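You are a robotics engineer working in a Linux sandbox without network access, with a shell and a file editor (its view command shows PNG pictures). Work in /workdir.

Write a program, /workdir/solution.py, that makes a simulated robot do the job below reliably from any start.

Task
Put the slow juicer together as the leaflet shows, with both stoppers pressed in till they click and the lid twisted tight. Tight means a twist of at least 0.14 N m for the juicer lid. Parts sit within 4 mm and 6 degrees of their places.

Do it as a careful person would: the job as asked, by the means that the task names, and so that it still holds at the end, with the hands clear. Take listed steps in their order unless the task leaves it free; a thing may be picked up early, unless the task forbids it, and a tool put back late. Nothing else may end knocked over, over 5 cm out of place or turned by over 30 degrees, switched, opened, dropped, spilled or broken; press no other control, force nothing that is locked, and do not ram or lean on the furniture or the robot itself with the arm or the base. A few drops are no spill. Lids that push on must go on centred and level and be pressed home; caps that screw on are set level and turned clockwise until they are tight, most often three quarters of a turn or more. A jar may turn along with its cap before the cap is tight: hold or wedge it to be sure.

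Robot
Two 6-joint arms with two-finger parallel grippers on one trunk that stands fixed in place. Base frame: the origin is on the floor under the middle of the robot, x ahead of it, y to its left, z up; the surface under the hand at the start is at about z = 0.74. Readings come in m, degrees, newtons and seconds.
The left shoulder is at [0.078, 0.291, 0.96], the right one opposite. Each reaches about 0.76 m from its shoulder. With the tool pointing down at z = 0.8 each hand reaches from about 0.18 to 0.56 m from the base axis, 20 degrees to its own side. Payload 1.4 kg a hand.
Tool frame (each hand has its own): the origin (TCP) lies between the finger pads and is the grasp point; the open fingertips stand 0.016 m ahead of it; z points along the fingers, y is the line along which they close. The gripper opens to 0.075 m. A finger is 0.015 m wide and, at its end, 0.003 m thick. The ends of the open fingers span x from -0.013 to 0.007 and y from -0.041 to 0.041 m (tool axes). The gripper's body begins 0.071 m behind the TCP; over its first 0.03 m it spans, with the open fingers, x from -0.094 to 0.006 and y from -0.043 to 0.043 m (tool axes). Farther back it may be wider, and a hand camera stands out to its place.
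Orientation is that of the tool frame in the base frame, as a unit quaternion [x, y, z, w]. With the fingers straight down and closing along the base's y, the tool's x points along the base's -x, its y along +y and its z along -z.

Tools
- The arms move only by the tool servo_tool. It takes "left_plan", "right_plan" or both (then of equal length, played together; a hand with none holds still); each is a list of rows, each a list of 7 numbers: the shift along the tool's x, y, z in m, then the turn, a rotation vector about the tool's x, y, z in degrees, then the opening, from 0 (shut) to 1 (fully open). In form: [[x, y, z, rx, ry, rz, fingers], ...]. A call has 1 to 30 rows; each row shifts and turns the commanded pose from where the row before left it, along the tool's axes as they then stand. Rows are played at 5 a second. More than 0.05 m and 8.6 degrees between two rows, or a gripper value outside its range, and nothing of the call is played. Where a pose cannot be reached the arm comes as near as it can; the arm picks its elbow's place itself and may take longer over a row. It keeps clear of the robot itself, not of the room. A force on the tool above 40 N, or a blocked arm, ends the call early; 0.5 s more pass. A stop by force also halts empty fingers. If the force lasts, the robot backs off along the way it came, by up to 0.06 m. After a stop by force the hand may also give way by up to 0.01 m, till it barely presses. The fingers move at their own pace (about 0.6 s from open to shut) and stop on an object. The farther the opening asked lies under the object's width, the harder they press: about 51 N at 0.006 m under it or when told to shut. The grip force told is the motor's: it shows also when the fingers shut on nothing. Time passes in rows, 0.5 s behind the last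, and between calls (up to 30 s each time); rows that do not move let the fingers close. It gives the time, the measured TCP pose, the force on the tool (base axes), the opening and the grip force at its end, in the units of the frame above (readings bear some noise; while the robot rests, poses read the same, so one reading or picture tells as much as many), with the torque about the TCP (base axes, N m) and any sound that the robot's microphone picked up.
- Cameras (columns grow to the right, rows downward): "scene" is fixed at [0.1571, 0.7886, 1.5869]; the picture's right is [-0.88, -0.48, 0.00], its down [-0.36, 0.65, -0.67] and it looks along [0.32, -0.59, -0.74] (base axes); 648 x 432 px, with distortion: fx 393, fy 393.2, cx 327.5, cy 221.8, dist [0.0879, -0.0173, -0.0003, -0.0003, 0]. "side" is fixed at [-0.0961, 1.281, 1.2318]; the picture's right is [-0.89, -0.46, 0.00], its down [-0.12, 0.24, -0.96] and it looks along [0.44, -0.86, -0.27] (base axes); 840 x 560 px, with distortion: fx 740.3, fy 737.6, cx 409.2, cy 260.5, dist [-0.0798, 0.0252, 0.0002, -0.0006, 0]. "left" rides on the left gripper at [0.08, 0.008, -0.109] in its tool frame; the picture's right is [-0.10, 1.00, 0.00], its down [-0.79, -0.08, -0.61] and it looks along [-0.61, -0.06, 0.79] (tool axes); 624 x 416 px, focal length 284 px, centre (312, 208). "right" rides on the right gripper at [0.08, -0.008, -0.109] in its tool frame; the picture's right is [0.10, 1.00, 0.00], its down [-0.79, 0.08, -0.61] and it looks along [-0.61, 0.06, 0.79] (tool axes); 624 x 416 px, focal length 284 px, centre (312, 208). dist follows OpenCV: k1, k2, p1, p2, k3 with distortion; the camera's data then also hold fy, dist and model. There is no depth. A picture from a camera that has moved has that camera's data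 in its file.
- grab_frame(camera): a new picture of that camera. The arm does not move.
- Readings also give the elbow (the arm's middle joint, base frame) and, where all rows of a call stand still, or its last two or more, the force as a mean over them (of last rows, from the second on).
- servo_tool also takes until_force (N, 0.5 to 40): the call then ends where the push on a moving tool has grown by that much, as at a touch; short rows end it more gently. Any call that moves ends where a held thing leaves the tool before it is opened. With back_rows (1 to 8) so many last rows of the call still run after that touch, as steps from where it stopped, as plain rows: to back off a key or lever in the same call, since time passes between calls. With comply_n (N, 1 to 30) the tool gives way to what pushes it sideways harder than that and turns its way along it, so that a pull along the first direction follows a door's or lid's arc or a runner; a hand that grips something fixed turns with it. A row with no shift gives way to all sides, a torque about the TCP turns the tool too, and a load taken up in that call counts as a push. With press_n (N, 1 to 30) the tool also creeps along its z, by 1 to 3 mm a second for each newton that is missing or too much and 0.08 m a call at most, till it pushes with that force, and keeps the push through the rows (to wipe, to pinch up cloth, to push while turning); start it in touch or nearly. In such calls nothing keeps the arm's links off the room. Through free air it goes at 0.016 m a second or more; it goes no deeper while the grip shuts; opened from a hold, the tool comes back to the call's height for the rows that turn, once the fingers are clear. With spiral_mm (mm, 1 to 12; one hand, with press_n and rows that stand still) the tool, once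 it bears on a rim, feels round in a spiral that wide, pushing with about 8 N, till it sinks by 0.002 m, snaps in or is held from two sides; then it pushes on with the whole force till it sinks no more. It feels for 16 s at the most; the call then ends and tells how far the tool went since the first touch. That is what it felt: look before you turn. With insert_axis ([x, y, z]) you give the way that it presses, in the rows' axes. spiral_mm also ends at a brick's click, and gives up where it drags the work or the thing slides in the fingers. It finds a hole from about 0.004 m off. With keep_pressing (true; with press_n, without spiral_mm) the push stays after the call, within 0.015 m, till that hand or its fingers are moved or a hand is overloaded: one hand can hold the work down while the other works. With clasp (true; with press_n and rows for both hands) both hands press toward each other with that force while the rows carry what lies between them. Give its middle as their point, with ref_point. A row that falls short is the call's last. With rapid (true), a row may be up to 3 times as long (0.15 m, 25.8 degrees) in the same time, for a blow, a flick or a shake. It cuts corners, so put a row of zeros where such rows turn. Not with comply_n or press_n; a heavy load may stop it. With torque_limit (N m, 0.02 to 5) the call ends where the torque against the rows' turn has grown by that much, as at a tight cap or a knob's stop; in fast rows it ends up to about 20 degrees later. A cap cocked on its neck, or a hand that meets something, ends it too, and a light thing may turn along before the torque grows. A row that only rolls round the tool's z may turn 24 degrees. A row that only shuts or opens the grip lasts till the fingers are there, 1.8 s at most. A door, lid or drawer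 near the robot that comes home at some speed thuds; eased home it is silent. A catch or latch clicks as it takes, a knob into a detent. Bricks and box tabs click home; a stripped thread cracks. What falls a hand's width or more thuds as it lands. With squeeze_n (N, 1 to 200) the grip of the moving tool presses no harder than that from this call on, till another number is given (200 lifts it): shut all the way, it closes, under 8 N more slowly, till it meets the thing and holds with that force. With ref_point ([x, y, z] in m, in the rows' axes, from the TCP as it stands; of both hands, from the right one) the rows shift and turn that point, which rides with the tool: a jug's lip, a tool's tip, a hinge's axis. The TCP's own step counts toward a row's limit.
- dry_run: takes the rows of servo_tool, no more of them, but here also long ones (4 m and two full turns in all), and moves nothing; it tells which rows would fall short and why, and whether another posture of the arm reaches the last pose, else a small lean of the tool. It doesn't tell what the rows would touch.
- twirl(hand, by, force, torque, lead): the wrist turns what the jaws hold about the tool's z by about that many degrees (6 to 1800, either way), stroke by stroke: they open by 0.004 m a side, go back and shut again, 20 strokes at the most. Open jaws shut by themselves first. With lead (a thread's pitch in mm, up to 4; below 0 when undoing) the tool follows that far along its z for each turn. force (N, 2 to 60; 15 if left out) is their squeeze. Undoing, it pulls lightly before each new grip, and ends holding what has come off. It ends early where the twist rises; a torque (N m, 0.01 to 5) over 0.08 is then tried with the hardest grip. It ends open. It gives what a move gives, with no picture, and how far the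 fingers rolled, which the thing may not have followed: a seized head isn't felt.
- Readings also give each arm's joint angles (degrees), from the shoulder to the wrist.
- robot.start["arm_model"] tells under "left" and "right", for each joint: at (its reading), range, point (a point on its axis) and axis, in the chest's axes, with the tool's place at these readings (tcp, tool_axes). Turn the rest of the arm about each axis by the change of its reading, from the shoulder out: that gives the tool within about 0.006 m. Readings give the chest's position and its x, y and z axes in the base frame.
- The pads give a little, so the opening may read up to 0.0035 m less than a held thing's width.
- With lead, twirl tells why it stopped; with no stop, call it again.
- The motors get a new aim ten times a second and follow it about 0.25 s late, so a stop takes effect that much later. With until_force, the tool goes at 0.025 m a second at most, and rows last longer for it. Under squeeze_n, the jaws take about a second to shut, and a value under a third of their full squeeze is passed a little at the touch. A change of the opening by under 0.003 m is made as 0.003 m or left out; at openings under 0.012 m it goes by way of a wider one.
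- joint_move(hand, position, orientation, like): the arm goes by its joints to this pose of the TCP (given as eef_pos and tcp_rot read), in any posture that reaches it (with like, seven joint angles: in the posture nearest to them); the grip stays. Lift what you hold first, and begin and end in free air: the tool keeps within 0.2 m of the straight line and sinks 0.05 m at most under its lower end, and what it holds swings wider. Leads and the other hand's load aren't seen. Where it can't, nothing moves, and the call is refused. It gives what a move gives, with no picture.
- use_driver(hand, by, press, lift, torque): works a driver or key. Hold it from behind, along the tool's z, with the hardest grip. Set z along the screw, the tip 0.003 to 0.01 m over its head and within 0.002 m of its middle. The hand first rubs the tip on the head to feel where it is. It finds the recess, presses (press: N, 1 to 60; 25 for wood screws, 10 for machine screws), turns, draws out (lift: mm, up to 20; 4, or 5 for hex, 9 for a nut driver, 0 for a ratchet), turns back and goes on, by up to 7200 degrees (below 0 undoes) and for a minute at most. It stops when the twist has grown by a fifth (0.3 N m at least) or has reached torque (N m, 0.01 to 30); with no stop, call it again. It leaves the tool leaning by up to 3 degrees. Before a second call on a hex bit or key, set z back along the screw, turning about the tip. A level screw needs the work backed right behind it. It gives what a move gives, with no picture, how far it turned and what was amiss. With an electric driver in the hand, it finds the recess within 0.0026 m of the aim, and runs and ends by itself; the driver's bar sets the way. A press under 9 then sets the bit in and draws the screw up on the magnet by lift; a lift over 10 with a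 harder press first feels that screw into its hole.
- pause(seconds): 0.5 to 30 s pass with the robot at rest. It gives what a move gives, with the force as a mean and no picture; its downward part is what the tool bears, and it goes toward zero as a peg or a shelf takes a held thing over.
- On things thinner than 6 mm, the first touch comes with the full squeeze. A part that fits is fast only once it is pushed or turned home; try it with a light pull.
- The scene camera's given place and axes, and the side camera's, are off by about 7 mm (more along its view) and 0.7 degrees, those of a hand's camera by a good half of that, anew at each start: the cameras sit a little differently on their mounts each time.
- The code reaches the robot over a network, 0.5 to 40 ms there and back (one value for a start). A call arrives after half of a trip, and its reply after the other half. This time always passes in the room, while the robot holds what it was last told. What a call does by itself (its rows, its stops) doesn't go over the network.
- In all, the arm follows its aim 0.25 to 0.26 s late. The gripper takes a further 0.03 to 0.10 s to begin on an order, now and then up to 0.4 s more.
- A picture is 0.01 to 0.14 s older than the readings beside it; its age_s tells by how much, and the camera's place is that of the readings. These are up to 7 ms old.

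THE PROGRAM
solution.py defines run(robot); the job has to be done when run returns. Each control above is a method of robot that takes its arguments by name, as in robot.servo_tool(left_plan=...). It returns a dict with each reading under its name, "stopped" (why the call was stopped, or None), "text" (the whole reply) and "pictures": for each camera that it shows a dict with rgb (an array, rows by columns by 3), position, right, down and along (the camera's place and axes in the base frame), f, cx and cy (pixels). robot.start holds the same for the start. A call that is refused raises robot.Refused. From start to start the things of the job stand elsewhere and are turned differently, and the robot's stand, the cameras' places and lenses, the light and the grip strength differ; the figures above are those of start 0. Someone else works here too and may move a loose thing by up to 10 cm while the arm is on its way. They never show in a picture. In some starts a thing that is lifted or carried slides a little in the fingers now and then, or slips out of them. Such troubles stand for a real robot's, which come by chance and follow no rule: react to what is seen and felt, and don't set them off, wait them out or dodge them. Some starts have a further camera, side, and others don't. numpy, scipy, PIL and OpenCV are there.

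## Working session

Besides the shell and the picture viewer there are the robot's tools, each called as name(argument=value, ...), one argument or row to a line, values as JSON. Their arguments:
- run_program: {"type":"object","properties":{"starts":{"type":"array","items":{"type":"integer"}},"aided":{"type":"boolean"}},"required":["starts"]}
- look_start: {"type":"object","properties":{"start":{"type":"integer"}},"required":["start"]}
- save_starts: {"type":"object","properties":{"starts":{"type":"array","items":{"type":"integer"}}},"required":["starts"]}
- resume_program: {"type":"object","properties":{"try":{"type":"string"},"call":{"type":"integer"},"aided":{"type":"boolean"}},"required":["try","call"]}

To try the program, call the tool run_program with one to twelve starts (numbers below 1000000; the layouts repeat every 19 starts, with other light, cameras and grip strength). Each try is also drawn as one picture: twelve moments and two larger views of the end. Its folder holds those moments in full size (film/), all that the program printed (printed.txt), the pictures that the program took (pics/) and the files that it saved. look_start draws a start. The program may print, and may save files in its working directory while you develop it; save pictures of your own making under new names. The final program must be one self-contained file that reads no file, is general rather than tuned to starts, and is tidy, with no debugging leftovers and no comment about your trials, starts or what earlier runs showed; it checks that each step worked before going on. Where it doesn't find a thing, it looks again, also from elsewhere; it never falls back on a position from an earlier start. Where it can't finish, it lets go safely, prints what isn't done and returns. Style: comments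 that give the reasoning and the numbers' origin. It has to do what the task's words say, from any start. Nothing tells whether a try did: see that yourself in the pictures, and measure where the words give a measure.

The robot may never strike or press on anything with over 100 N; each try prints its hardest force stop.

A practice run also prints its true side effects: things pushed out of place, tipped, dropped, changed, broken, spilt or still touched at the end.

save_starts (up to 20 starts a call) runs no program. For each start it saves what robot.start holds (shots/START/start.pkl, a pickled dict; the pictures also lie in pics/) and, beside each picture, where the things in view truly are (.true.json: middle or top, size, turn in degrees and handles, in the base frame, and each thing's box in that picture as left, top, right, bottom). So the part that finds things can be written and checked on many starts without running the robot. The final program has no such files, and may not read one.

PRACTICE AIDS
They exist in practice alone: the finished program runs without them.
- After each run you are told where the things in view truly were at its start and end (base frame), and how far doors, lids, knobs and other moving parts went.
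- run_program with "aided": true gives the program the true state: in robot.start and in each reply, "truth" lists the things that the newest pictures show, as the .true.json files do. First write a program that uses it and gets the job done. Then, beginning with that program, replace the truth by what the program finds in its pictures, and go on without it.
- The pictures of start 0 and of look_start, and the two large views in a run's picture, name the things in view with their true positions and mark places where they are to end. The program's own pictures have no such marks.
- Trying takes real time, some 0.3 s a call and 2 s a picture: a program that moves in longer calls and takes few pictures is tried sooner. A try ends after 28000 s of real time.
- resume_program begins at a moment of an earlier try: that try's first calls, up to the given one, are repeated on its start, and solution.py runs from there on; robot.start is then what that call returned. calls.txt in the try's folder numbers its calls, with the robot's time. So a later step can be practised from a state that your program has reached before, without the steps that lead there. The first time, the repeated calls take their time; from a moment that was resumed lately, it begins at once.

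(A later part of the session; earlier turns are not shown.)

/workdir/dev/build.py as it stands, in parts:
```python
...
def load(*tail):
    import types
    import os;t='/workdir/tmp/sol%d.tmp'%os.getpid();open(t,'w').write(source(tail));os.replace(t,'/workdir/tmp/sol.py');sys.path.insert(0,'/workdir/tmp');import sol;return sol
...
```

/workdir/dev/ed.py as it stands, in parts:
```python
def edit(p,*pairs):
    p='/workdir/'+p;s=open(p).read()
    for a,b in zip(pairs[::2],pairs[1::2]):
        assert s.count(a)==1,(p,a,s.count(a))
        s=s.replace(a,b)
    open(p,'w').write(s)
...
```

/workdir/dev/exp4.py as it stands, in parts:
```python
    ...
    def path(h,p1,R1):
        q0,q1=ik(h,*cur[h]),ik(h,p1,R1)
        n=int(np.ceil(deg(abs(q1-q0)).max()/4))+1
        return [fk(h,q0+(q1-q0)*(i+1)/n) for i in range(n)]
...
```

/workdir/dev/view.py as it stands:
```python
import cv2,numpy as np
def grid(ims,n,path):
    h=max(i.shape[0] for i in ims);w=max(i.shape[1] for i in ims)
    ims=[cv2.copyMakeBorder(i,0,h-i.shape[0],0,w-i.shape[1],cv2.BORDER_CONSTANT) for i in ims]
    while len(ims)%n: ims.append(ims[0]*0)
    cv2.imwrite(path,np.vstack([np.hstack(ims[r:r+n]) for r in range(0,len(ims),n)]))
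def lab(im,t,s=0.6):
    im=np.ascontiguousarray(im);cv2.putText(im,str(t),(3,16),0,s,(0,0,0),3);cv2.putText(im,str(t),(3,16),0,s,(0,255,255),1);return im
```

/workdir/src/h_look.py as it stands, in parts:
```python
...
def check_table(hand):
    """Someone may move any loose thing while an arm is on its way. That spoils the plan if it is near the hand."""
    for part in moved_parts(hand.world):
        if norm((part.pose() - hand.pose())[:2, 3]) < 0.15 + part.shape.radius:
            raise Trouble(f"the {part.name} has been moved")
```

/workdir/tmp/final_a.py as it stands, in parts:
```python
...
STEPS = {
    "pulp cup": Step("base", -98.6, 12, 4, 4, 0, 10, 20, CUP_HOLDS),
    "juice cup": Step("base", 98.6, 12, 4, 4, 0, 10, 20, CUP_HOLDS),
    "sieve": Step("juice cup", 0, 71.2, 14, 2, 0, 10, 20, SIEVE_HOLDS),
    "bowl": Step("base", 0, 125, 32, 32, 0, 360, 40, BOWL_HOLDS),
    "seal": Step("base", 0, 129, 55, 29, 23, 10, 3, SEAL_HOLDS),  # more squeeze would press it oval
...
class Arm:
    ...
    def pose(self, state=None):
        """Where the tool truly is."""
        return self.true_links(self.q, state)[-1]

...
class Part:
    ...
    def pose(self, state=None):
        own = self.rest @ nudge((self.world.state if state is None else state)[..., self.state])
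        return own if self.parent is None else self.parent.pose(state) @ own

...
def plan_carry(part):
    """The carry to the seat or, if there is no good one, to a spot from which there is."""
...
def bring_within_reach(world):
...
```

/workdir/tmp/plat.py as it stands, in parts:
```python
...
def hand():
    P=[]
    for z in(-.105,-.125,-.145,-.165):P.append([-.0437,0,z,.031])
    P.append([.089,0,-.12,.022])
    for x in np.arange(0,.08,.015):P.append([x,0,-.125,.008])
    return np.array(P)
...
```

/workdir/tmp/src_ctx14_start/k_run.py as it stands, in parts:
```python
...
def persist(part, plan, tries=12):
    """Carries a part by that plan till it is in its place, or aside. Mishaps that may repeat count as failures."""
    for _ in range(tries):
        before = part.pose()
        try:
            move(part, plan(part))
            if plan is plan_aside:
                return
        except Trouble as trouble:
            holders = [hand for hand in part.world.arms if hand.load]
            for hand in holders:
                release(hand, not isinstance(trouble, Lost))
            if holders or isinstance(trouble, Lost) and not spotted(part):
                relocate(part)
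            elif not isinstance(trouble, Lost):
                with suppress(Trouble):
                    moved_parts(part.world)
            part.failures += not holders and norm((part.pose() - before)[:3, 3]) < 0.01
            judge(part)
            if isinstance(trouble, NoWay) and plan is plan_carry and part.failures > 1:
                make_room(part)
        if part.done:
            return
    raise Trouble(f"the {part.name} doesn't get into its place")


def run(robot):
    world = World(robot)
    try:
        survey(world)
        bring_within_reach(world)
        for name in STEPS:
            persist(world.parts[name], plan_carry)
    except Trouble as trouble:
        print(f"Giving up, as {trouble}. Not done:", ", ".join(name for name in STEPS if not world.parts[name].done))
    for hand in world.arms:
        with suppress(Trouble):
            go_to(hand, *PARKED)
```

View /workdir/tmp/a.png

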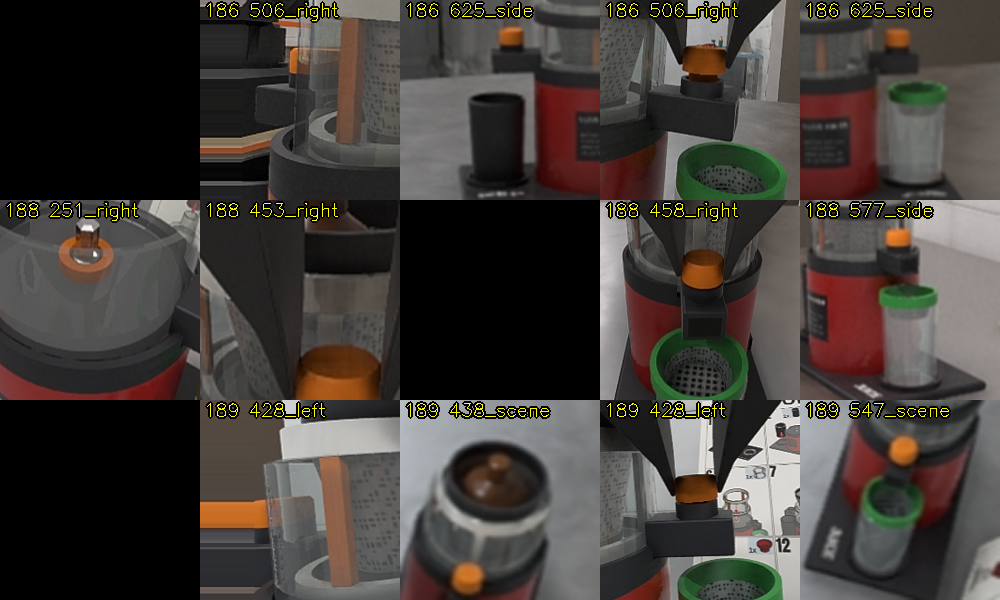

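run_program(
  starts=[190,191,192,193,194,195],
)

```text
start 190: the program ran to its end; ended at 677 s after 536 calls; force stops 0; side effects: none; picture: runs/061_start190/film.png
truly, at the start (base frame, m): juicer base middle [0.589, 0.145, 0.818], turned -80.0 degrees; juice cup middle [0.389, -0.37, 0.783], turned 37.0 degrees; pulp cup middle [0.348, 0.374, 0.783], turned 19.0 degrees; cup sieve middle [0.416, 0.01, 0.752], turned -77.0 degrees; juicer bowl middle [0.642, 0.453, 0.769], turned -129.0 degrees; shaft seal middle [0.369, -0.072, 0.744], turned -175.0 degrees; wiper cage middle [0.454, 0.376, 0.773], turned -88.0 degrees; juicing screen middle [0.441, 0.55, 0.779], turned 132.0 degrees; auger middle [0.385, 0.232, 0.784], turned -171.0 degrees; hopper middle [0.531, -0.33, 0.762], turned -109.0 degrees; pusher middle [0.494, -0.144, 0.788], turned 0.0 degrees; spout stopper middle [0.431, 0.075, 0.75], turned -13.0 degrees; spout stopper middle [0.328, 0.063, 0.75], turned -126.0 degrees; juicer lid middle [0.62, -0.164, 0.792], turned -167.0 degrees
truly, at the end (base frame, m): juicer base middle [0.589, 0.145, 0.818], turned -80.0 degrees; juice cup middle [0.606, 0.049, 0.795], turned 107.0 degrees; pulp cup middle [0.574, 0.241, 0.795], turned -42.0 degrees; cup sieve middle [0.605, 0.049, 0.836], turned -67.0 degrees; juicer bowl middle [0.59, 0.145, 0.894], turned -81.0 degrees; wiper cage middle [0.589, 0.145, 0.902], turned -82.0 degrees; juicing screen middle [0.589, 0.145, 0.908], turned 79.0 degrees; auger middle [0.589, 0.145, 0.922], turned 166.0 degrees; hopper middle [0.59, 0.145, 1.027], turned -30.0 degrees; pusher middle [0.591, 0.145, 1.019], turned 28.0 degrees; spout stopper middle [0.577, 0.224,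 0.896], turned -33.0 degrees; spout stopper middle [0.602, 0.066, 0.896], turned -137.0 degrees; juicer lid middle [0.59, 0.145, 0.967], turned 42.0 degrees

start 191: the program ran to its end; ended at 881 s after 702 calls; force stops 0; side effects: none; picture: runs/061_start191/film.png
truly, at the start (base frame, m): juicer base middle [0.55, 0.101, 0.818], turned 5.0 degrees; juice cup middle [0.422, -0.285, 0.783], turned -109.0 degrees; pulp cup middle [0.383, 0.235, 0.783], turned 15.0 degrees; cup sieve middle [0.35, 0.155, 0.752], turned -90.0 degrees; juicer bowl middle [0.602, 0.351, 0.769], turned -140.0 degrees; shaft seal middle [0.329, -0.094, 0.744], turned -48.0 degrees; wiper cage middle [0.406, 0.432, 0.773], turned -82.0 degrees; juicing screen middle [0.414, 0.619, 0.779], turned 107.0 degrees; auger middle [0.42, -0.039, 0.784], turned -65.0 degrees; hopper middle [0.631, -0.296, 0.762], turned 136.0 degrees; pusher middle [0.418, -0.127, 0.788], turned -78.0 degrees; spout stopper middle [0.351, 0.094, 0.75], turned -50.0 degrees; spout stopper middle [0.336, -0.148, 0.75], turned 129.0 degrees; juicer lid middle [0.622, -0.065, 0.792], turned -91.0 degrees
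truly, at the end (base frame, m): juicer base middle [0.517, 0.109, 0.818], turned 2.0 degrees; juice cup middle [0.614, 0.112, 0.795], turned -118.0 degrees; pulp cup middle [0.419, 0.106, 0.795], turned 8.0 degrees; cup sieve middle [0.615, 0.111, 0.836], turned -89.0 degrees; juicer bowl middle [0.516, 0.109, 0.894], turned 1.0 degrees; wiper cage middle [0.516, 0.109, 0.902], turned -179.0 degrees; juicing screen middle [0.516, 0.109, 0.908], turned 36.0 degrees; auger middle [0.517, 0.109, 0.921], turned -67.0 degrees; hopper middle [0.517, 0.11, 1.027], turned -177.0 degrees; pusher middle [0.516, 0.109, 1.019], turned -57.0 degrees; spout stopper middle [0.436, 0.108, 0.896], turned -9.0 degrees; spout stopper middle [0.596, 0.11, 0.896], turned -171.0 degrees; juicer lid middle [0.516, 0.109, 0.967], turned 89.0 degrees

start 192: the program ran to its end; ended at 712 s after 560 calls; force stops 0; side effects: none; picture: runs/061_start192/film.png
truly, at the start (base frame, m): juicer base middle [0.427, -0.013, 0.818], turned 178.0 degrees; juice cup middle [0.338, -0.319, 0.783], turned -7.0 degrees; pulp cup middle [0.233, 0.068, 0.783], turned -161.0 degrees; cup sieve middle [0.394, -0.155, 0.752], turned 126.0 degrees; juicer bowl middle [0.57, 0.186, 0.769], turned 164.0 degrees; shaft seal middle [0.232, -0.115, 0.744], turned 64.0 degrees; wiper cage middle [0.371, 0.178, 0.773], turned -109.0 degrees; juicing screen middle [0.257, 0.319, 0.779], turned 79.0 degrees; auger middle [0.222, -0.224, 0.784], turned -154.0 degrees; hopper middle [0.415, -0.494, 0.762], turned 29.0 degrees; pusher middle [0.529, -0.512, 0.788], turned 108.0 degrees; spout stopper middle [0.289, -0.456, 0.75], turned 8.0 degrees; spout stopper middle [0.24, -0.374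, 0.75], turned 159.0 degrees; juicer lid middle [0.456, -0.285, 0.792], turned -169.0 degrees
truly, at the end (base frame, m): juicer base middle [0.427, -0.013, 0.818], turned 178.0 degrees; juice cup middle [0.33, -0.007, 0.795], turned 11.0 degrees; pulp cup middle [0.525, -0.017, 0.795], turned 169.0 degrees; cup sieve middle [0.329, -0.007, 0.836], turned 143.0 degrees; juicer bowl middle [0.428, -0.013, 0.894], turned 176.0 degrees; wiper cage middle [0.428, -0.013, 0.902], turned 177.0 degrees; juicing screen middle [0.428, -0.014, 0.908], turned 8.0 degrees; auger middle [0.427, -0.012, 0.921], turned -119.0 degrees; hopper middle [0.428, -0.012, 1.027], turned 96.0 degrees; pusher middle [0.429, -0.012, 1.019], turned 180.0 degrees; spout stopper middle [0.348, -0.008, 0.896], turned 65.0 degrees; spout stopper middle [0.508, -0.018, 0.896], turned -55.0 degrees; juicer lid middle [0.428, -0.013, 0.967], turned 45.0 degrees

start 193: the program ran to its end; ended at 816 s after 608 calls; force stops 0; side effects: none; picture: runs/061_start193/film.png
truly, at the start (base frame, m): juicer base middle [0.591, 0.053, 0.818], turned 81.0 degrees; juice cup middle [0.537, -0.389, 0.783], turned 9.0 degrees; pulp cup middle [0.364, 0.409, 0.783], turned 143.0 degrees; cup sieve middle [0.365, 0.072, 0.752], turned 155.0 degrees; juicer bowl middle [0.635, 0.39, 0.769], turned 83.0 degrees; shaft seal middle [0.396, 0.172, 0.744], turned 93.0 degrees; wiper cage middle [0.472, 0.267, 0.773], turned 1.0 degrees; juicing screen middle [0.488, 0.419, 0.779], turned -59.0 degrees; auger middle [0.411, -0.051, 0.784], turned -10.0 degrees; hopper middle [0.674, -0.428, 0.762], turned 18.0 degrees; pusher middle [0.482, -0.238, 0.788], turned -87.0 degrees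; spout stopper middle [0.457, 0.132, 0.75], turned 123.0 degrees; spout stopper middle [0.37, -0.132, 0.75], turned 34.0 degrees; juicer lid middle [0.655, -0.26, 0.792], turned 88.0 degrees
truly, at the end (base frame, m): juicer base middle [0.569, 0.058, 0.818], turned 91.0 degrees; juice cup middle [0.568, 0.155, 0.795], turned 41.0 degrees; pulp cup middle [0.571, -0.04, 0.795], turned 114.0 degrees; cup sieve middle [0.568, 0.155, 0.836], turned 136.0 degrees; juicer bowl middle [0.57, 0.058, 0.894], turned 91.0 degrees; wiper cage middle [0.569, 0.059, 0.902], turned -89.0 degrees; juicing screen middle [0.57, 0.058, 0.908], turned -90.0 degrees; auger middle [0.569, 0.058, 0.922], turned -22.0 degrees; hopper middle [0.57, 0.059, 1.027], turned 64.0 degrees; pusher middle [0.571, 0.058, 1.019], turned -66.0 degrees; spout stopper middle [0.569, 0.138, 0.896], turned 83.0 degrees; spout stopper middle [0.571, -0.022, 0.896], turned 65.0 degrees; juicer lid middle [0.57, 0.058, 0.967], turned -71.0 degrees

start 194: the program ran to its end; ended at 632 s after 503 calls; force stops 0; side effects: none; picture: runs/061_start194/film.png
truly, at the start (base frame, m): juicer base middle [0.497, 0.002, 0.818], turned -98.0 degrees; juice cup middle [0.268, -0.164, 0.783], turned -89.0 degrees; pulp cup middle [0.318, 0.107, 0.783], turned 165.0 degrees; cup sieve middle [0.341, -0.293, 0.752], turned -97.0 degrees; juicer bowl middle [0.554, 0.313, 0.769], turned -12.0 degrees; shaft seal middle [0.315, -0.086, 0.744], turned 168.0 degrees; wiper cage middle [0.353, 0.253, 0.773], turned -81.0 degrees; juicing screen middle [0.342, 0.417, 0.779], turned 113.0 degrees; auger middle [0.495, -0.375, 0.784], turned -95.0 degrees; hopper middle [0.27, -0.387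, 0.762], turned -87.0 degrees; pusher middle [0.289, -0.016, 0.788], turned 177.0 degrees; spout stopper middle [0.371, -0.071, 0.75], turned 48.0 degrees; spout stopper middle [0.367, -0.119, 0.75], turned -19.0 degrees; juicer lid middle [0.512, -0.252, 0.792], turned 100.0 degrees
truly, at the end (base frame, m): juicer base middle [0.497, 0.002, 0.818], turned -98.0 degrees; juice cup middle [0.484, -0.094, 0.795], turned -67.0 degrees; pulp cup middle [0.511, 0.099, 0.795], turned 138.0 degrees; cup sieve middle [0.485, -0.093, 0.836], turned -45.0 degrees; juicer bowl middle [0.498, 0.002, 0.894], turned -98.0 degrees; wiper cage middle [0.497, 0.002, 0.902], turned -99.0 degrees; juicing screen middle [0.498, 0.002, 0.908], turned 63.0 degrees; auger middle [0.497, 0.002, 0.922], turned -93.0 degrees; hopper middle [0.498, 0.002, 1.027], turned 14.0 degrees; pusher middle [0.498, 0.002, 1.019], turned 148.0 degrees; spout stopper middle [0.486, -0.077, 0.896], turned 79.0 degrees; spout stopper middle [0.509, 0.081, 0.896], turned -27.0 degrees; juicer lid middle [0.498, 0.002, 0.967], turned -49.0 degrees

start 195: the program ran to its end; ended at 890 s after 669 calls; force stops 0; side effects: none; picture: runs/061_start195/film.png
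truly, at the start (base frame, m): juicer base middle [0.49, 0.11, 0.818], turned 1.0 degrees; juice cup middle [0.311, -0.396, 0.783], turned 150.0 degrees; pulp cup middle [0.204, 0.214, 0.783], turned -94.0 degrees; cup sieve middle [0.27, 0.073, 0.752], turned -157.0 degrees; juicer bowl middle [0.554, 0.325, 0.769], turned 171.0 degrees; shaft seal middle [0.2, -0.026, 0.744], turned 122.0 degrees; wiper cage middle [0.304, 0.252, 0.773], turned -89.0 degrees; juicing screen middle [0.243, 0.396, 0.779], turned -152.0 degrees; auger middle [0.274, -0.27, 0.784], turned 81.0 degrees; hopper middle [0.512, -0.36, 0.762], turned -1.0 degrees; pusher middle [0.53, -0.256, 0.788], turned 153.0 degrees; spout stopper middle [0.314, 0.161, 0.75], turned -65.0 degrees; spout stopper middle [0.401, 0.002, 0.75], turned 139.0 degrees; juicer lid middle [0.453, -0.114, 0.792], turned -4.0 degrees
truly, at the end (base frame, m): juicer base middle [0.559, 0.156, 0.818], turned 3.0 degrees; juice cup middle [0.658, 0.16, 0.795], turned -126.0 degrees; pulp cup middle [0.461, 0.151, 0.795], turned 149.0 degrees; cup sieve middle [0.658, 0.159, 0.836], turned -104.0 degrees; juicer bowl middle [0.557, 0.155, 0.894], turned 2.0 degrees; wiper cage middle [0.557, 0.155, 0.902], turned -178.0 degrees; juicing screen middle [0.558, 0.156, 0.908], turned 122.0 degrees; auger middle [0.559, 0.156, 0.921], turned 127.0 degrees; hopper middle [0.558, 0.155, 1.027], turned 70.0 degrees; pusher middle [0.558, 0.155, 1.019], turned -145.0 degrees; spout stopper middle [0.637, 0.158, 0.896], turned -33.0 degrees; spout stopper middle [0.478, 0.153, 0.896], turned 170.0 degrees; juicer lid middle [0.557, 0.155, 0.967], turned -152.0 degrees
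```

```bash
cd /workdir && cat runs/061*/printed.txt | wc -c; python3 - <<'E'
import sys,glob,json,cv2,numpy as np;sys.path.insert(0,'dev')
from view import *
def pics(run): return sorted(glob.glob(f'runs/{run}/pics/*.png'),key=lambda f:int(f.split('/')[-1].split('_')[0]))
fs=[f for f in pics('061_start195') if 'scene' in f][:6]
grid([lab(cv2.resize(cv2.imread(f),(480,320)),f.split('/')[-1]) for f in fs],3,'tmp/b.png')
ims=[]
for run,x,y in [('060_start186',.463,.053),('061_start190',.589,.145),('061_start191',.517,.109),('061_start192',.427,-.013),('061_start193',.569,.058),('061_start194',.497,.002),('061_start195',.559,.156)]:
    c=[]
    for f in pics(run):
        if 'left' not in f and 'right' not in f: continue
        j=json.load(open(f[:-3]+'json'));P=np.array([j['right'],j['down'],j['along']])@(np.array([x,y,.873])-j['position'])
        if not .08<P[2]<.25: continue
        im=cv2.imread(f);u=P[:2]/P[2]*j['f']+[j['cx'],j['cy']];r=.06/P[2]*j['f']
        if min(u)<10 or u[0]>614 or u[1]>406: continue
        im=cv2.resize(cv2.getRectSubPix(im,(int(2*r),)*2,tuple(map(float,u))),(160,160))[::-1,::-1]
        h=cv2.cvtColor(np.ascontiguousarray(im[30:130,30:130]),cv2.COLOR_BGR2HSV)
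        if ((h[...,0]>7)&(h[...,0]<26)&(h[...,1]>70)&(h[...,2]>60)).mean()>.025: c.append(lab(np.ascontiguousarray(im),run[9:]+' '+f.split('/')[-1][:3]))
    ims+=(c+[np.zeros((160,160,3),np.uint8)]*9)[1:10]
grid(ims,9,'tmp/a.png')
E
```

```text
0
```

View /workdir/tmp/b.png

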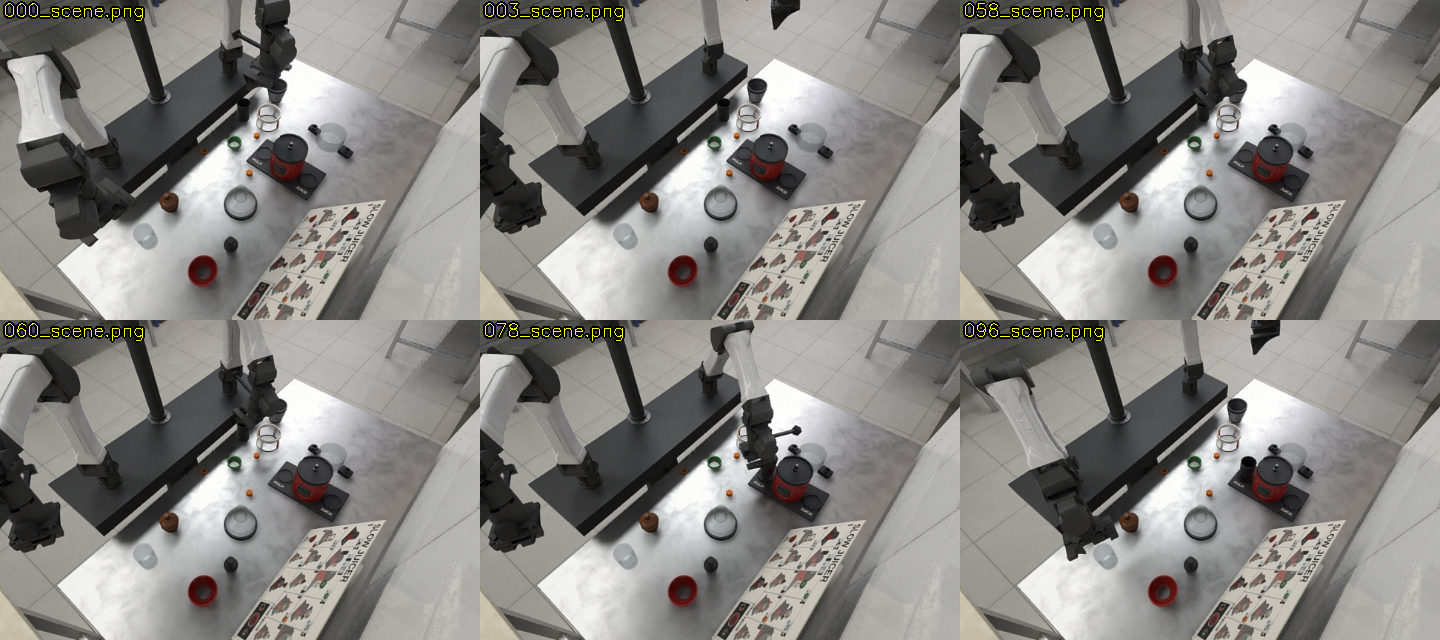

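View /workdir/tmp/a.png

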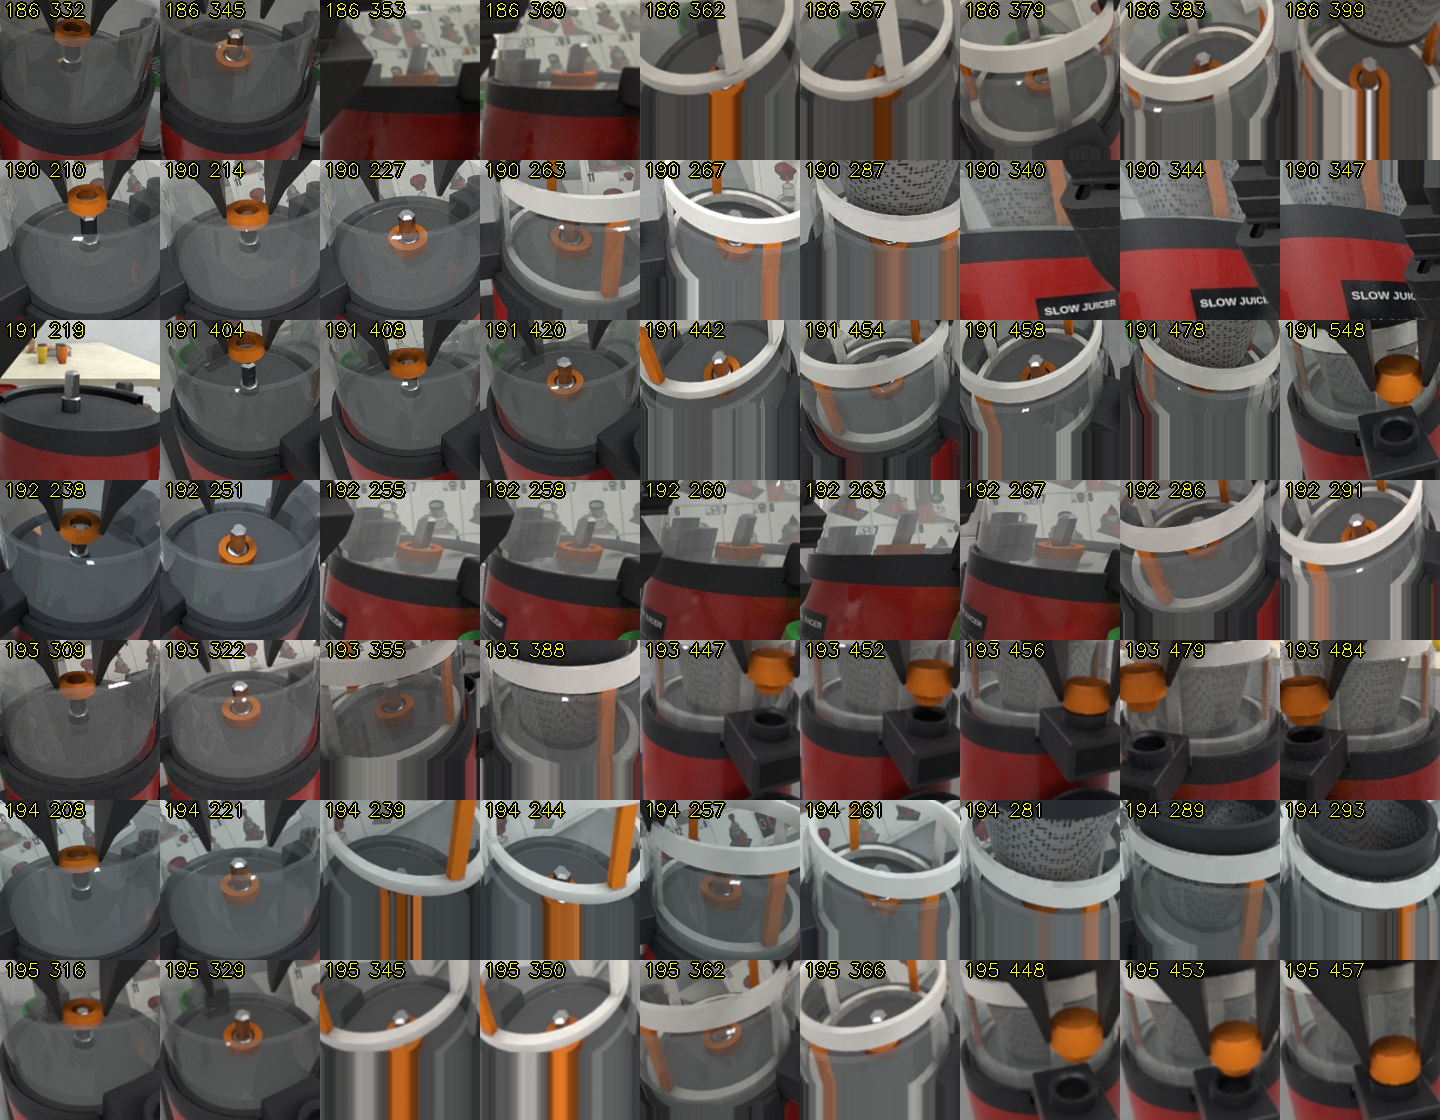

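```bash
cd /workdir && grep -l -E "base (isn|has been|had to)|\(bas" runs/*/printed.txt | while read f; do echo "$f: $(grep -o -E '.{0,60}(base (isn|has been|had to)|\(bas).{0,60}' $f | head -1)"; done; echo; cat runs/04*/printed.txt runs/05*/printed.txt | grep -o -E "the [a-z ]+ (isn't where it was\]|has been moved)" | sort | uniq -c; sed -n 36,60p runs/061_start195/calls.txt | tr '\n' ';'
```

```text
runs/037_start120/printed.txt:  59.3]> (cag+) pulcup juicup sie bow sea cag scr aug pulsto (bas-) juisto lid hop pus
runs/044_start5/printed.txt: lp cup> (sie+) [76 the sieve has been moved] pulcup? pulcup (bas+) juicup (cag-) [190 FELL sieve 15/26] [261 the sieve is no
runs/045_start153/printed.txt:     pull(base, draw)
runs/045_start155/printed.txt:     pull(base, draw)
runs/055_start165/printed.txt:  row 14 (left hand): the force on the tool passed ] [66 the base isn't where it was] (bas+) [70 the left hand finds no free way]

      1 the auger isn't where it was]
      1 the base isn't where it was]
      1 the cage has been moved
      2 the cage isn't where it was]
      1 the hopper has been moved
      1 the juice cup isn't where it was]
      1 the juice stopper isn't where it was]
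      1 the lid has been moved
      2 the pulp cup isn't where it was]
      1 the screen isn't where it was]
      2 the seal isn't where it was]
      1 the sieve has been moved
      2 the sieve isn't where it was]
36 49.0 s servo_tool;37 49.1 s grab_frame;38 53.0 s servo_tool;39 88.1 s servo_tool;40 88.1 s grab_frame;41 93.4 s servo_tool;42 97.7 s servo_tool;43 97.7 s grab_frame;44 104.8 s servo_tool;45 108.1 s servo_tool;46 108.1 s grab_frame;47 108.2 s grab_frame;48 108.3 s grab_frame;49 108.8 s grab_frame;50 108.8 s grab_frame;51 108.8 s grab_frame;52 108.8 s grab_frame;53 111.3 s servo_tool;54 111.3 s grab_frame;55 112.6 s servo_tool;56 113.7 s servo_tool;57 113.7 s grab_frame;58 115.0 s servo_tool;59 116.9 s servo_tool;60 118.2 s servo_tool;
```

```bash
cd /workdir && python3 - <<'E'
import sys,re;sys.path.insert(0,'dev')
from ed import *
edit('src/h_look.py','''    """Someone may move any loose thing while an arm is on its way. That spoils the plan if it is near the hand."""
''','''    """Someone may move a loose thing while an arm is on its way. If it is the base or near the hand, plans are off."""
''','''        if norm((part.pose() - hand.pose())[:2, 3]) < 0.15''','''        if part is hand.world.base or norm((part.pose() - hand.pose())[:2, 3]) < 0.15''')
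edit('src/k_run.py','plan is plan_carry and part.failures > 1','plan is not plan_aside and part.failures > 1',
'''def run(robot):''','''def plan_first(part):
    """As long as the base is bare it can be drawn nearer, also when someone has just moved it away."""
    bring_within_reach(part.world)
    return plan_carry(part)


def run(robot):''','''        bring_within_reach(world)
        for name in STEPS:
            persist(world.parts[name], plan_carry)
''','''        for number, name in enumerate(STEPS):
            persist(world.parts[name], plan_carry if number else plan_first)
''')
E
awk 'length>120{print FILENAME": "FNR}' src/*.py; python3 dev/build.py aid rec trace; rm -f runs/059*/log.pkl
```

```text
2440 lines
```

run_program(
  starts=[195,196,197,198,199,200],
  aided=true,
)

```text
start 195: the program ran to its end; ended at 742 s after 586 calls; force stops 0; side effects: none; picture: runs/062_start195/film.png
truly, at the start (base frame, m): juicer base middle [0.49, 0.11, 0.818], turned 1.0 degrees; juice cup middle [0.311, -0.396, 0.783], turned 150.0 degrees; pulp cup middle [0.204, 0.214, 0.783], turned -94.0 degrees; cup sieve middle [0.27, 0.073, 0.752], turned -157.0 degrees; juicer bowl middle [0.554, 0.325, 0.769], turned 171.0 degrees; shaft seal middle [0.2, -0.026, 0.744], turned 122.0 degrees; wiper cage middle [0.304, 0.252, 0.773], turned -89.0 degrees; juicing screen middle [0.243, 0.396, 0.779], turned -152.0 degrees; auger middle [0.274, -0.27, 0.784], turned 81.0 degrees; hopper middle [0.512, -0.36, 0.762], turned -1.0 degrees; pusher middle [0.53, -0.256, 0.788], turned 153.0 degrees; spout stopper middle [0.314, 0.161, 0.75], turned -65.0 degrees; spout stopper middle [0.401, 0.002, 0.75], turned 139.0 degrees; juicer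 lid middle [0.453, -0.114, 0.792], turned -4.0 degrees
truly, at the end (base frame, m): juicer base middle [0.49, 0.11, 0.818], turned 1.0 degrees; juice cup middle [0.588, 0.111, 0.795], turned 174.0 degrees; pulp cup middle [0.392, 0.108, 0.795], turned 137.0 degrees; cup sieve middle [0.589, 0.11, 0.836], turned -96.0 degrees; juicer bowl middle [0.49, 0.11, 0.894], turned 0.0 degrees; wiper cage middle [0.49, 0.11, 0.902], turned 179.0 degrees; juicing screen middle [0.49, 0.11, 0.908], turned 136.0 degrees; auger middle [0.49, 0.11, 0.921], turned 125.0 degrees; hopper middle [0.49, 0.111, 1.027], turned 46.0 degrees; pusher middle [0.491, 0.11, 1.019], turned -167.0 degrees; spout stopper middle [0.57, 0.109, 0.896], turned -25.0 degrees; spout stopper middle [0.41, 0.11, 0.896], turned 157.0 degrees; juicer lid middle [0.49, 0.11, 0.967], turned -154.0 degrees
pulcup juicup sie bow? bow sea? sea cag scr aug pulsto juisto lid hop pus? pus
all seated | calls 586 real 984 cpu 135

start 196: the program ran to its end; ended at 768 s after 583 calls; force stops 0; side effects: none; picture: runs/062_start196/film.png
truly, at the start (base frame, m): juicer base middle [0.576, 0.033, 0.818], turned -91.0 degrees; juice cup middle [0.443, -0.534, 0.783], turned -170.0 degrees; pulp cup middle [0.36, 0.111, 0.783], turned -91.0 degrees; cup sieve middle [0.315, -0.059, 0.752], turned -167.0 degrees; juicer bowl middle [0.642, 0.364, 0.769], turned 32.0 degrees; shaft seal middle [0.324, 0.234, 0.744], turned 161.0 degrees; wiper cage middle [0.421, 0.222, 0.773], turned -91.0 degrees; juicing screen middle [0.385, 0.356, 0.779], turned -26.0 degrees; auger middle [0.43, -0.047, 0.784], turned -174.0 degrees; hopper middle [0.658, -0.494, 0.762], turned -163.0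 degrees; pusher middle [0.348, -0.333, 0.788], turned -80.0 degrees; spout stopper middle [0.394, 0.045, 0.75], turned 42.0 degrees; spout stopper middle [0.407, -0.367, 0.75], turned -1.0 degrees; juicer lid middle [0.563, -0.188, 0.792], turned -93.0 degrees
truly, at the end (base frame, m): juicer base middle [0.561, 0.067, 0.818], turned -89.0 degrees; juice cup middle [0.563, -0.029, 0.795], turned -80.0 degrees; pulp cup middle [0.561, 0.166, 0.795], turned -120.0 degrees; cup sieve middle [0.564, -0.03, 0.836], turned -156.0 degrees; juicer bowl middle [0.562, 0.067, 0.894], turned -89.0 degrees; wiper cage middle [0.562, 0.068, 0.902], turned -90.0 degrees; juicing screen middle [0.563, 0.067, 0.908], turned -54.0 degrees; auger middle [0.561, 0.067, 0.921], turned 158.0 degrees; hopper middle [0.562, 0.067, 1.027], turned -117.0 degrees; pusher middle [0.563, 0.067, 1.019], turned -41.0 degrees; spout stopper middle [0.564, -0.013, 0.896], turned 31.0 degrees; juicer lid middle [0.562, 0.067, 0.967], turned 108.0 degrees
<pulled 70 [563.9 70.1]> pulcup (bow+) juicup sie bow sea cag scr aug pulsto? (jui+) [383 the juice stopper has been moved] pulsto juisto lid hop pus
all seated | calls 583 real 954 cpu 123

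start 197: the program ran to its end; ended at 633 s after 505 calls; force stops 0; side effects: none; picture: runs/062_start197/film.png
truly, at the start (base frame, m): juicer base middle [0.555, 0.076, 0.818], turned -99.0 degrees; juice cup middle [0.385, -0.375, 0.783], turned -148.0 degrees; pulp cup middle [0.379, 0.2, 0.783], turned 104.0 degrees; cup sieve middle [0.389, 0.096, 0.752], turned 16.0 degrees; juicer bowl middle [0.597, 0.425, 0.769], turned -113.0 degrees; shaft seal middle [0.431, 0.009, 0.744], turned 71.0 degrees; wiper cage middle [0.363, 0.328, 0.773], turned -107.0 degrees; juicing screen middle [0.372, 0.502, 0.779], turned -151.0 degrees; auger middle [0.409, -0.091, 0.784], turned 83.0 degrees; hopper middle [0.592, -0.372, 0.762], turned -36.0 degrees; pusher middle [0.445, -0.255, 0.788], turned -8.0 degrees; spout stopper middle [0.316, 0.024, 0.75], turned -146.0 degrees; spout stopper middle [0.301, 0.12, 0.75], turned -37.0 degrees; juicer lid middle [0.599, -0.185, 0.792], turned -78.0 degrees
truly, at the end (base frame, m): juicer base middle [0.555, 0.076, 0.818], turned -99.0 degrees; juice cup middle [0.541, -0.02, 0.795], turned -86.0 degrees; pulp cup middle [0.571, 0.172, 0.795], turned 56.0 degrees; cup sieve middle [0.542, -0.019, 0.836], turned 17.0 degrees; juicer bowl middle [0.556, 0.077, 0.894], turned -100.0 degrees; wiper cage middle [0.556, 0.077, 0.902], turned -101.0 degrees; juicing screen middle [0.556, 0.078, 0.908], turned 169.0 degrees; auger middle [0.555, 0.076, 0.921], turned 85.0 degrees; hopper middle [0.556, 0.078, 1.027], turned -4.0 degrees; pusher middle [0.557, 0.077, 1.019], turned 32.0 degrees; spout stopper middle [0.542, -0.002, 0.896], turned -147.0 degrees; spout stopper middle [0.569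, 0.156, 0.896], turned -46.0 degrees; juicer lid middle [0.556, 0.077, 0.967], turned 121.0 degrees
pulcup juicup sie bow sea (cag+) [204 the cage has been moved] cag scr aug pulsto juisto lid hop pus
OFF sieve[-2.7  2.  -0. ] t0 y0 | calls 505 real 879 cpu 111

start 198: the program ran to its end; ended at 716 s after 549 calls; force stops 0; side effects: none; picture: runs/062_start198/film.png
truly, at the start (base frame, m): juicer base middle [0.456, 0.019, 0.818], turned -65.0 degrees; juice cup middle [0.344, -0.51, 0.783], turned 75.0 degrees; pulp cup middle [0.259, 0.089, 0.783], turned -17.0 degrees; cup sieve middle [0.255, -0.06, 0.752], turned -23.0 degrees; juicer bowl middle [0.59, 0.328, 0.769], turned -89.0 degrees; shaft seal middle [0.216, 0.021, 0.744], turned 12.0 degrees; wiper cage middle [0.252, 0.265, 0.773], turned 131.0 degrees; juicing screen middle [0.421, 0.32, 0.779], turned 70.0 degrees; auger middle [0.394, -0.393, 0.784], turned -71.0 degrees; hopper middle [0.521, -0.418, 0.762], turned -48.0 degrees; pusher middle [0.249, -0.227, 0.788], turned -7.0 degrees; spout stopper middle [0.184, -0.056, 0.75], turned -20.0 degrees; spout stopper middle [0.225, -0.409, 0.75], turned -111.0 degrees; juicer lid middle [0.414, -0.248, 0.792], turned 77.0 degrees; juicer leaflet middle [0.729, -0.249, 0.873], turned -83.0 degrees
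truly, at the end (base frame, m): juicer base middle [0.456, 0.019, 0.818], turned -65.0 degrees; juice cup middle [0.499, -0.069, 0.795], turned -160.0 degrees; pulp cup middle [0.415, 0.108, 0.795], turned -2.0 degrees; cup sieve middle [0.5, -0.069, 0.836], turned 12.0 degrees; juicer bowl middle [0.456, 0.02, 0.894], turned -66.0 degrees; wiper cage middle [0.456, 0.021, 0.902], turned 114.0 degrees; juicing screen middle [0.456, 0.02, 0.908], turned 32.0 degrees; auger middle [0.456, 0.019, 0.921], turned -58.0 degrees; hopper middle [0.456, 0.021, 1.027], turned -2.0 degrees; pusher middle [0.455, 0.02, 1.019], turned 41.0 degrees; spout stopper middle [0.488, -0.053, 0.896], turned -106.0 degrees; spout stopper middle [0.423, 0.094, 0.896], turned 82.0 degrees; juicer lid middle [0.456, 0.02, 0.967], turned -80.0 degrees
pulcup juicup (cag-) sie bow sea? sea cag scr aug pulsto juisto lid hop pus
all seated | calls 549 real 945 cpu 117

start 199: the program ran to its end; ended at 383 s after 294 calls; force stops 0; side effects: none; picture: runs/062_start199/film.png
truly, at the start (base frame, m): juicer base middle [0.57, -0.01, 0.818], turned -90.0 degrees; juice cup middle [0.56, -0.396, 0.783], turned -105.0 degrees; pulp cup middle [0.751, 0.002, 0.783], turned 51.0 degrees; cup sieve middle [0.416, 0.004, 0.752], turned 71.0 degrees; juicer bowl middle [0.739, 0.33, 0.769], turned 42.0 degrees; shaft seal middle [0.402, -0.34, 0.744], turned -1.0 degrees; wiper cage middle [0.429, 0.241, 0.773], turned -107.0 degrees; juicing screen middle [0.451, 0.371, 0.779], turned -80.0 degrees; auger middle [0.418, -0.12, 0.784], turned 9.0 degrees; hopper middle [0.414, -0.235, 0.762], turned -35.0 degrees; pusher middle [0.369, -0.404, 0.788], turned 49.0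 degrees; spout stopper middle [0.454, -0.407, 0.75], turned 59.0 degrees; spout stopper middle [0.539, -0.256, 0.75], turned -150.0 degrees; juicer lid middle [0.656, -0.27, 0.792], turned -6.0 degrees
truly, at the end (base frame, m): juicer base middle [0.555, -0.021, 0.818], turned -96.0 degrees; juice cup middle [0.546, -0.118, 0.795], turned -41.0 degrees; pulp cup middle [0.564, 0.077, 0.795], turned 55.0 degrees; cup sieve middle [0.547, -0.117, 0.836], turned 74.0 degrees; juicer bowl middle [0.554, -0.021, 0.894], turned -96.0 degrees; shaft seal middle [0.556, -0.021, 0.889], turned 35.0 degrees; wiper cage middle [0.429, 0.241, 0.773], turned -107.0 degrees; juicing screen middle [0.451, 0.371, 0.779], turned -80.0 degrees; auger middle [0.418, -0.12, 0.784], turned 9.0 degrees; hopper middle [0.414, -0.235, 0.762], turned -35.0 degrees; pusher middle [0.369, -0.404, 0.788], turned 49.0 degrees; spout stopper middle [0.454, -0.407, 0.75], turned 59.0 degrees; spout stopper middle [0.539, -0.256, 0.75], turned -150.0 degrees; juicer lid middle [0.656, -0.27, 0.792], turned -6.0 degrees
Giving up, as the seal doesn't get into its place. Not done: seal, cage, screen, auger, pulp stopper, juice stopper, lid, hopper, pusher
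(bow+) <pulled 71 [551.5 -23.1]> pulcup juicup sie bow? bow x sea? [271 no hand can take the seal to its place] [273 no hand can take the seal to its place] [275 no hand can take the seal to its place] [277 no hand can take the seal to its place] [279 no hand can take the seal to its place] [281 no hand can take the seal to its place] [283 no hand can take the seal to its place] [285 no hand can take the seal to its place] [287 no hand can take the seal to its place] [289 no hand can take the seal to its place] [291 no hand can take the seal to its place] [293 the seal doesn't get into its place]
OFF sieve[-2.3  2.1 -0. ] t0 y0; seal[-0.1  1.  16. ] t10 y0; cage[-247.4 -152.7 -129. ] t0 y-11 | calls 294 real 476 cpu 85

start 200: the program ran to its end; ended at 804 s after 706 calls; force stops 0; side effects: none; picture: runs/062_start200/film.png
truly, at the start (base frame, m): juicer base middle [0.549, 0.17, 0.818], turned 5.0 degrees; juice cup middle [0.407, -0.197, 0.783], turned -62.0 degrees; pulp cup middle [0.318, 0.246, 0.783], turned -34.0 degrees; cup sieve middle [0.344, 0.061, 0.752], turned -75.0 degrees; juicer bowl middle [0.53, 0.393, 0.769], turned -171.0 degrees; shaft seal middle [0.366, -0.106, 0.744], turned 148.0 degrees; wiper cage middle [0.331, 0.37, 0.773], turned 70.0 degrees; juicing screen middle [0.335, 0.601, 0.779], turned -145.0 degrees; auger middle [0.405, -0.358, 0.784], turned -77.0 degrees; hopper middle [0.548, -0.307, 0.762], turned -163.0 degrees; pusher middle [0.374, -0.03, 0.788], turned -5.0 degrees; spout stopper middle [0.555, 0.052, 0.75], turned -156.0 degrees; spout stopper middle [0.476, 0.017, 0.75], turned 45.0 degrees; juicer lid middle [0.533, -0.142, 0.792], turned 14.0 degrees
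truly, at the end (base frame, m): juicer base middle [0.514, 0.178, 0.818], turned 3.0 degrees; juice cup middle [0.613, 0.182, 0.795], turned -48.0 degrees; pulp cup middle [0.417, 0.173, 0.795], turned -32.0 degrees; cup sieve middle [0.615, 0.182, 0.836], turned -6.0 degrees; juicer bowl middle [0.514, 0.178, 0.894], turned 1.0 degrees; wiper cage middle [0.514, 0.178, 0.902], turned 0.0 degrees; juicing screen middle [0.514, 0.178, 0.908], turned 144.0 degrees; auger middle [0.514, 0.178, 0.922], turned 0.0 degrees; hopper middle [0.515, 0.178, 1.027], turned -103.0 degrees; pusher middle [0.515, 0.178, 1.019], turned 27.0 degrees; spout stopper middle [0.594, 0.18, 0.896], turned -154.0 degrees; spout stopper middle [0.435, 0.176, 0.896], turned 66.0 degrees; juicer lid middle [0.514, 0.178, 0.967], turned -125.0 degrees
(jui-) <pulled 75 [512.3 179.2]> (jui-) (jui-) pulcup (jui-) (jui-) juicup (jui-) sie (jui-) (jui-) bow? (jui-) (jui-) bow (jui-) (jui-) sea (jui-) (jui-) cag (jui-) (jui-) scr (jui-) (jui-) aug? (jui-) (jui-) x aug (jui-) (jui-) pulsto (jui-) juisto lid hop? hop pus
all seated | calls 706 real 1087 cpu 149
```

```bash
cd /workdir && grep -n -A22 "== .* seal" runs/062_start199/trace.txt | head -48 | cut -c1-160; python3 - <<'E'
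import sys,glob,json,cv2,numpy as np;sys.path.insert(0,'dev')
from view import *
fs=sorted(glob.glob(f'runs/061_start195/pics/*.png'),key=lambda f:int(f.split('/')[-1].split('_')[0]))
fs=[f for f in fs if 3<int(f.split('/')[-1][:3])<60 and ('left' in f or 'right' in f)]
for f in fs: print(f.split('/')[-1],json.load(open(f[:-3]+'json'))['position'],end='; ')
fs+=sorted(glob.glob('runs/061_start195/film/*.png'))[:3]
grid([lab(np.ascontiguousarray(cv2.resize(cv2.imread(f),(300,200))[::1 if 'film' in f else -1,::1 if 'film' in f else -1]),f.split('/')[-1]) for f in fs],5,'tmp/a.png')
E
```

```text
63:== 226 seal right tilt30 cost4.9 
64-    look 229 q0.77 n60 j-1 L1  at[ 395. -343.   -0.] err[-3 -1 -1] foot0 tilt0 gap42.5
65-    look 233 q0.76 n65 j-1 L1  at[ 395. -343.   -0.] err[-3 -1 -1] foot0 tilt0 gap42.5
66-    look 236 q0.70 n65 j-1 L1  at[ 395. -343.   -0.] err[-3 -1 -1] foot0 tilt0 gap42.5
67-    held 240 q0.63 n40 j-1 L1  at[ 394. -343.   40.] err[-3  0 -1] foot39 tilt0 gap25.1
68-    held 242 q0.66 n43 j-1 L1  off[-0.1 -2.3 69.4] lean0 err[ 1  2 -1] foot199 tilt1 gap25.1
69-    held 247 q0.69 n44 j-1 L1  off[-0.   2.2 36.4] lean0 err[-1  0 -1] foot165 tilt1 gap25.1
70-    held 251 q0.61 n42 j-1 L3  off[ 1.5  1.9 22.2] lean12 err[ 0  1 -2] foot147 tilt16 gap26.8
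71-  descend 251 False aside [0. 0.] F [7. 3. 1.]
72-    held 255 q0.52 n25 j-1 L7  off[ 0.1  0.3 24.5] lean4 err[0 1 0] foot149 tilt14 gap26.4
73-    held 260 q0.54 n24 j-1 L3  off[ 0.9  0.8 24.4] lean3 err[0 1 0] foot149 tilt14 gap26.4
74-  descend 260 True aside [0. 0.] F [4. 2. 1.]
75-  finished 267 True  off[-6.3 -1.5 -2. ] lean2 err[ -7  -1 -19] foot142 tilt11 F [ 1. -1. 24.] T [-1.8  7.8  0.1]
76-    seen 271 q0.54 n40 j-1 L1  off[ 2.4  1.5 13.6] lean8 err[ 2  2 -3] foot142 tilt10
77-  moved 271 seal False
78:== 271 seal left tilt28 costinf 
79-  !! 271 take NoWay no hand can take the seal to its place
80:== 273 seal left tilt31 costinf 
81-  !! 273 take NoWay no hand can take the seal to its place
82:== 275 seal left tilt31 costinf 
83-  !! 275 take NoWay no hand can take the seal to its place
84:== 277 seal left tilt30 costinf 
85-  !! 277 take NoWay no hand can take the seal to its place
86:== 279 seal left tilt28 costinf 
87-  !! 279 take NoWay no hand can take the seal to its place
88:== 281 seal left tilt31 costinf 
89-  !! 281 take NoWay no hand can take the seal to its place
90:== 283 seal left tilt28 costinf 
91-  !! 283 take NoWay no hand can take the seal to its place
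92:== 285 seal left tilt28 costinf 
93-  !! 285 take NoWay no hand can take the seal to its place
94:== 287 seal left tilt31 costinf 
95-  !! 287 take NoWay no hand can take the seal to its place
96:== 289 seal left tilt31 costinf 
97-  !! 289 take NoWay no hand can take the seal to its place
98:== 291 seal left tilt30 costinf 
99-  !! 291 take NoWay no hand can take the seal to its place
100-  !! 293 persist Trouble the seal doesn't get into its place
006_left.png [0.1233, 0.1701, 1.1042]; 009_left.png [0.2297, 0.0712, 1.1167]; 011_left.png [0.1702, 0.3, 1.112]; 014_left.png [0.2742, 0.4369, 1.1094]; 016_left.png [0.148, 0.5331, 1.0864]; 018_left.png [0.3011, 0.4661, 1.0755]; 021_left.png [0.3426, 0.2373, 1.0936]; 023_left.png [0.3497, 0.151, 1.1068]; 027_right.png [0.1259, -0.1701, 1.1042]; 030_right.png [0.2317, -0.0715, 1.1148]; 032_right.png [0.1748, -0.3005, 1.1108]; 035_right.png [0.2735, -0.4363, 1.109]; 037_right.png [0.1475, -0.5325, 1.0859]; 039_right.png [0.3036, -0.465, 1.0744]; 042_right.png [0.346, -0.2362, 1.0946]; 044_right.png [0.3509, -0.1482, 1.106]; 049_right.png [0.2842, -0.1295, 1.0043]; 053_left.png [0.2121, 0.1132, 1.0037]; 057_left.png [0.1504, 0.2334, 0.9945]; 
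```

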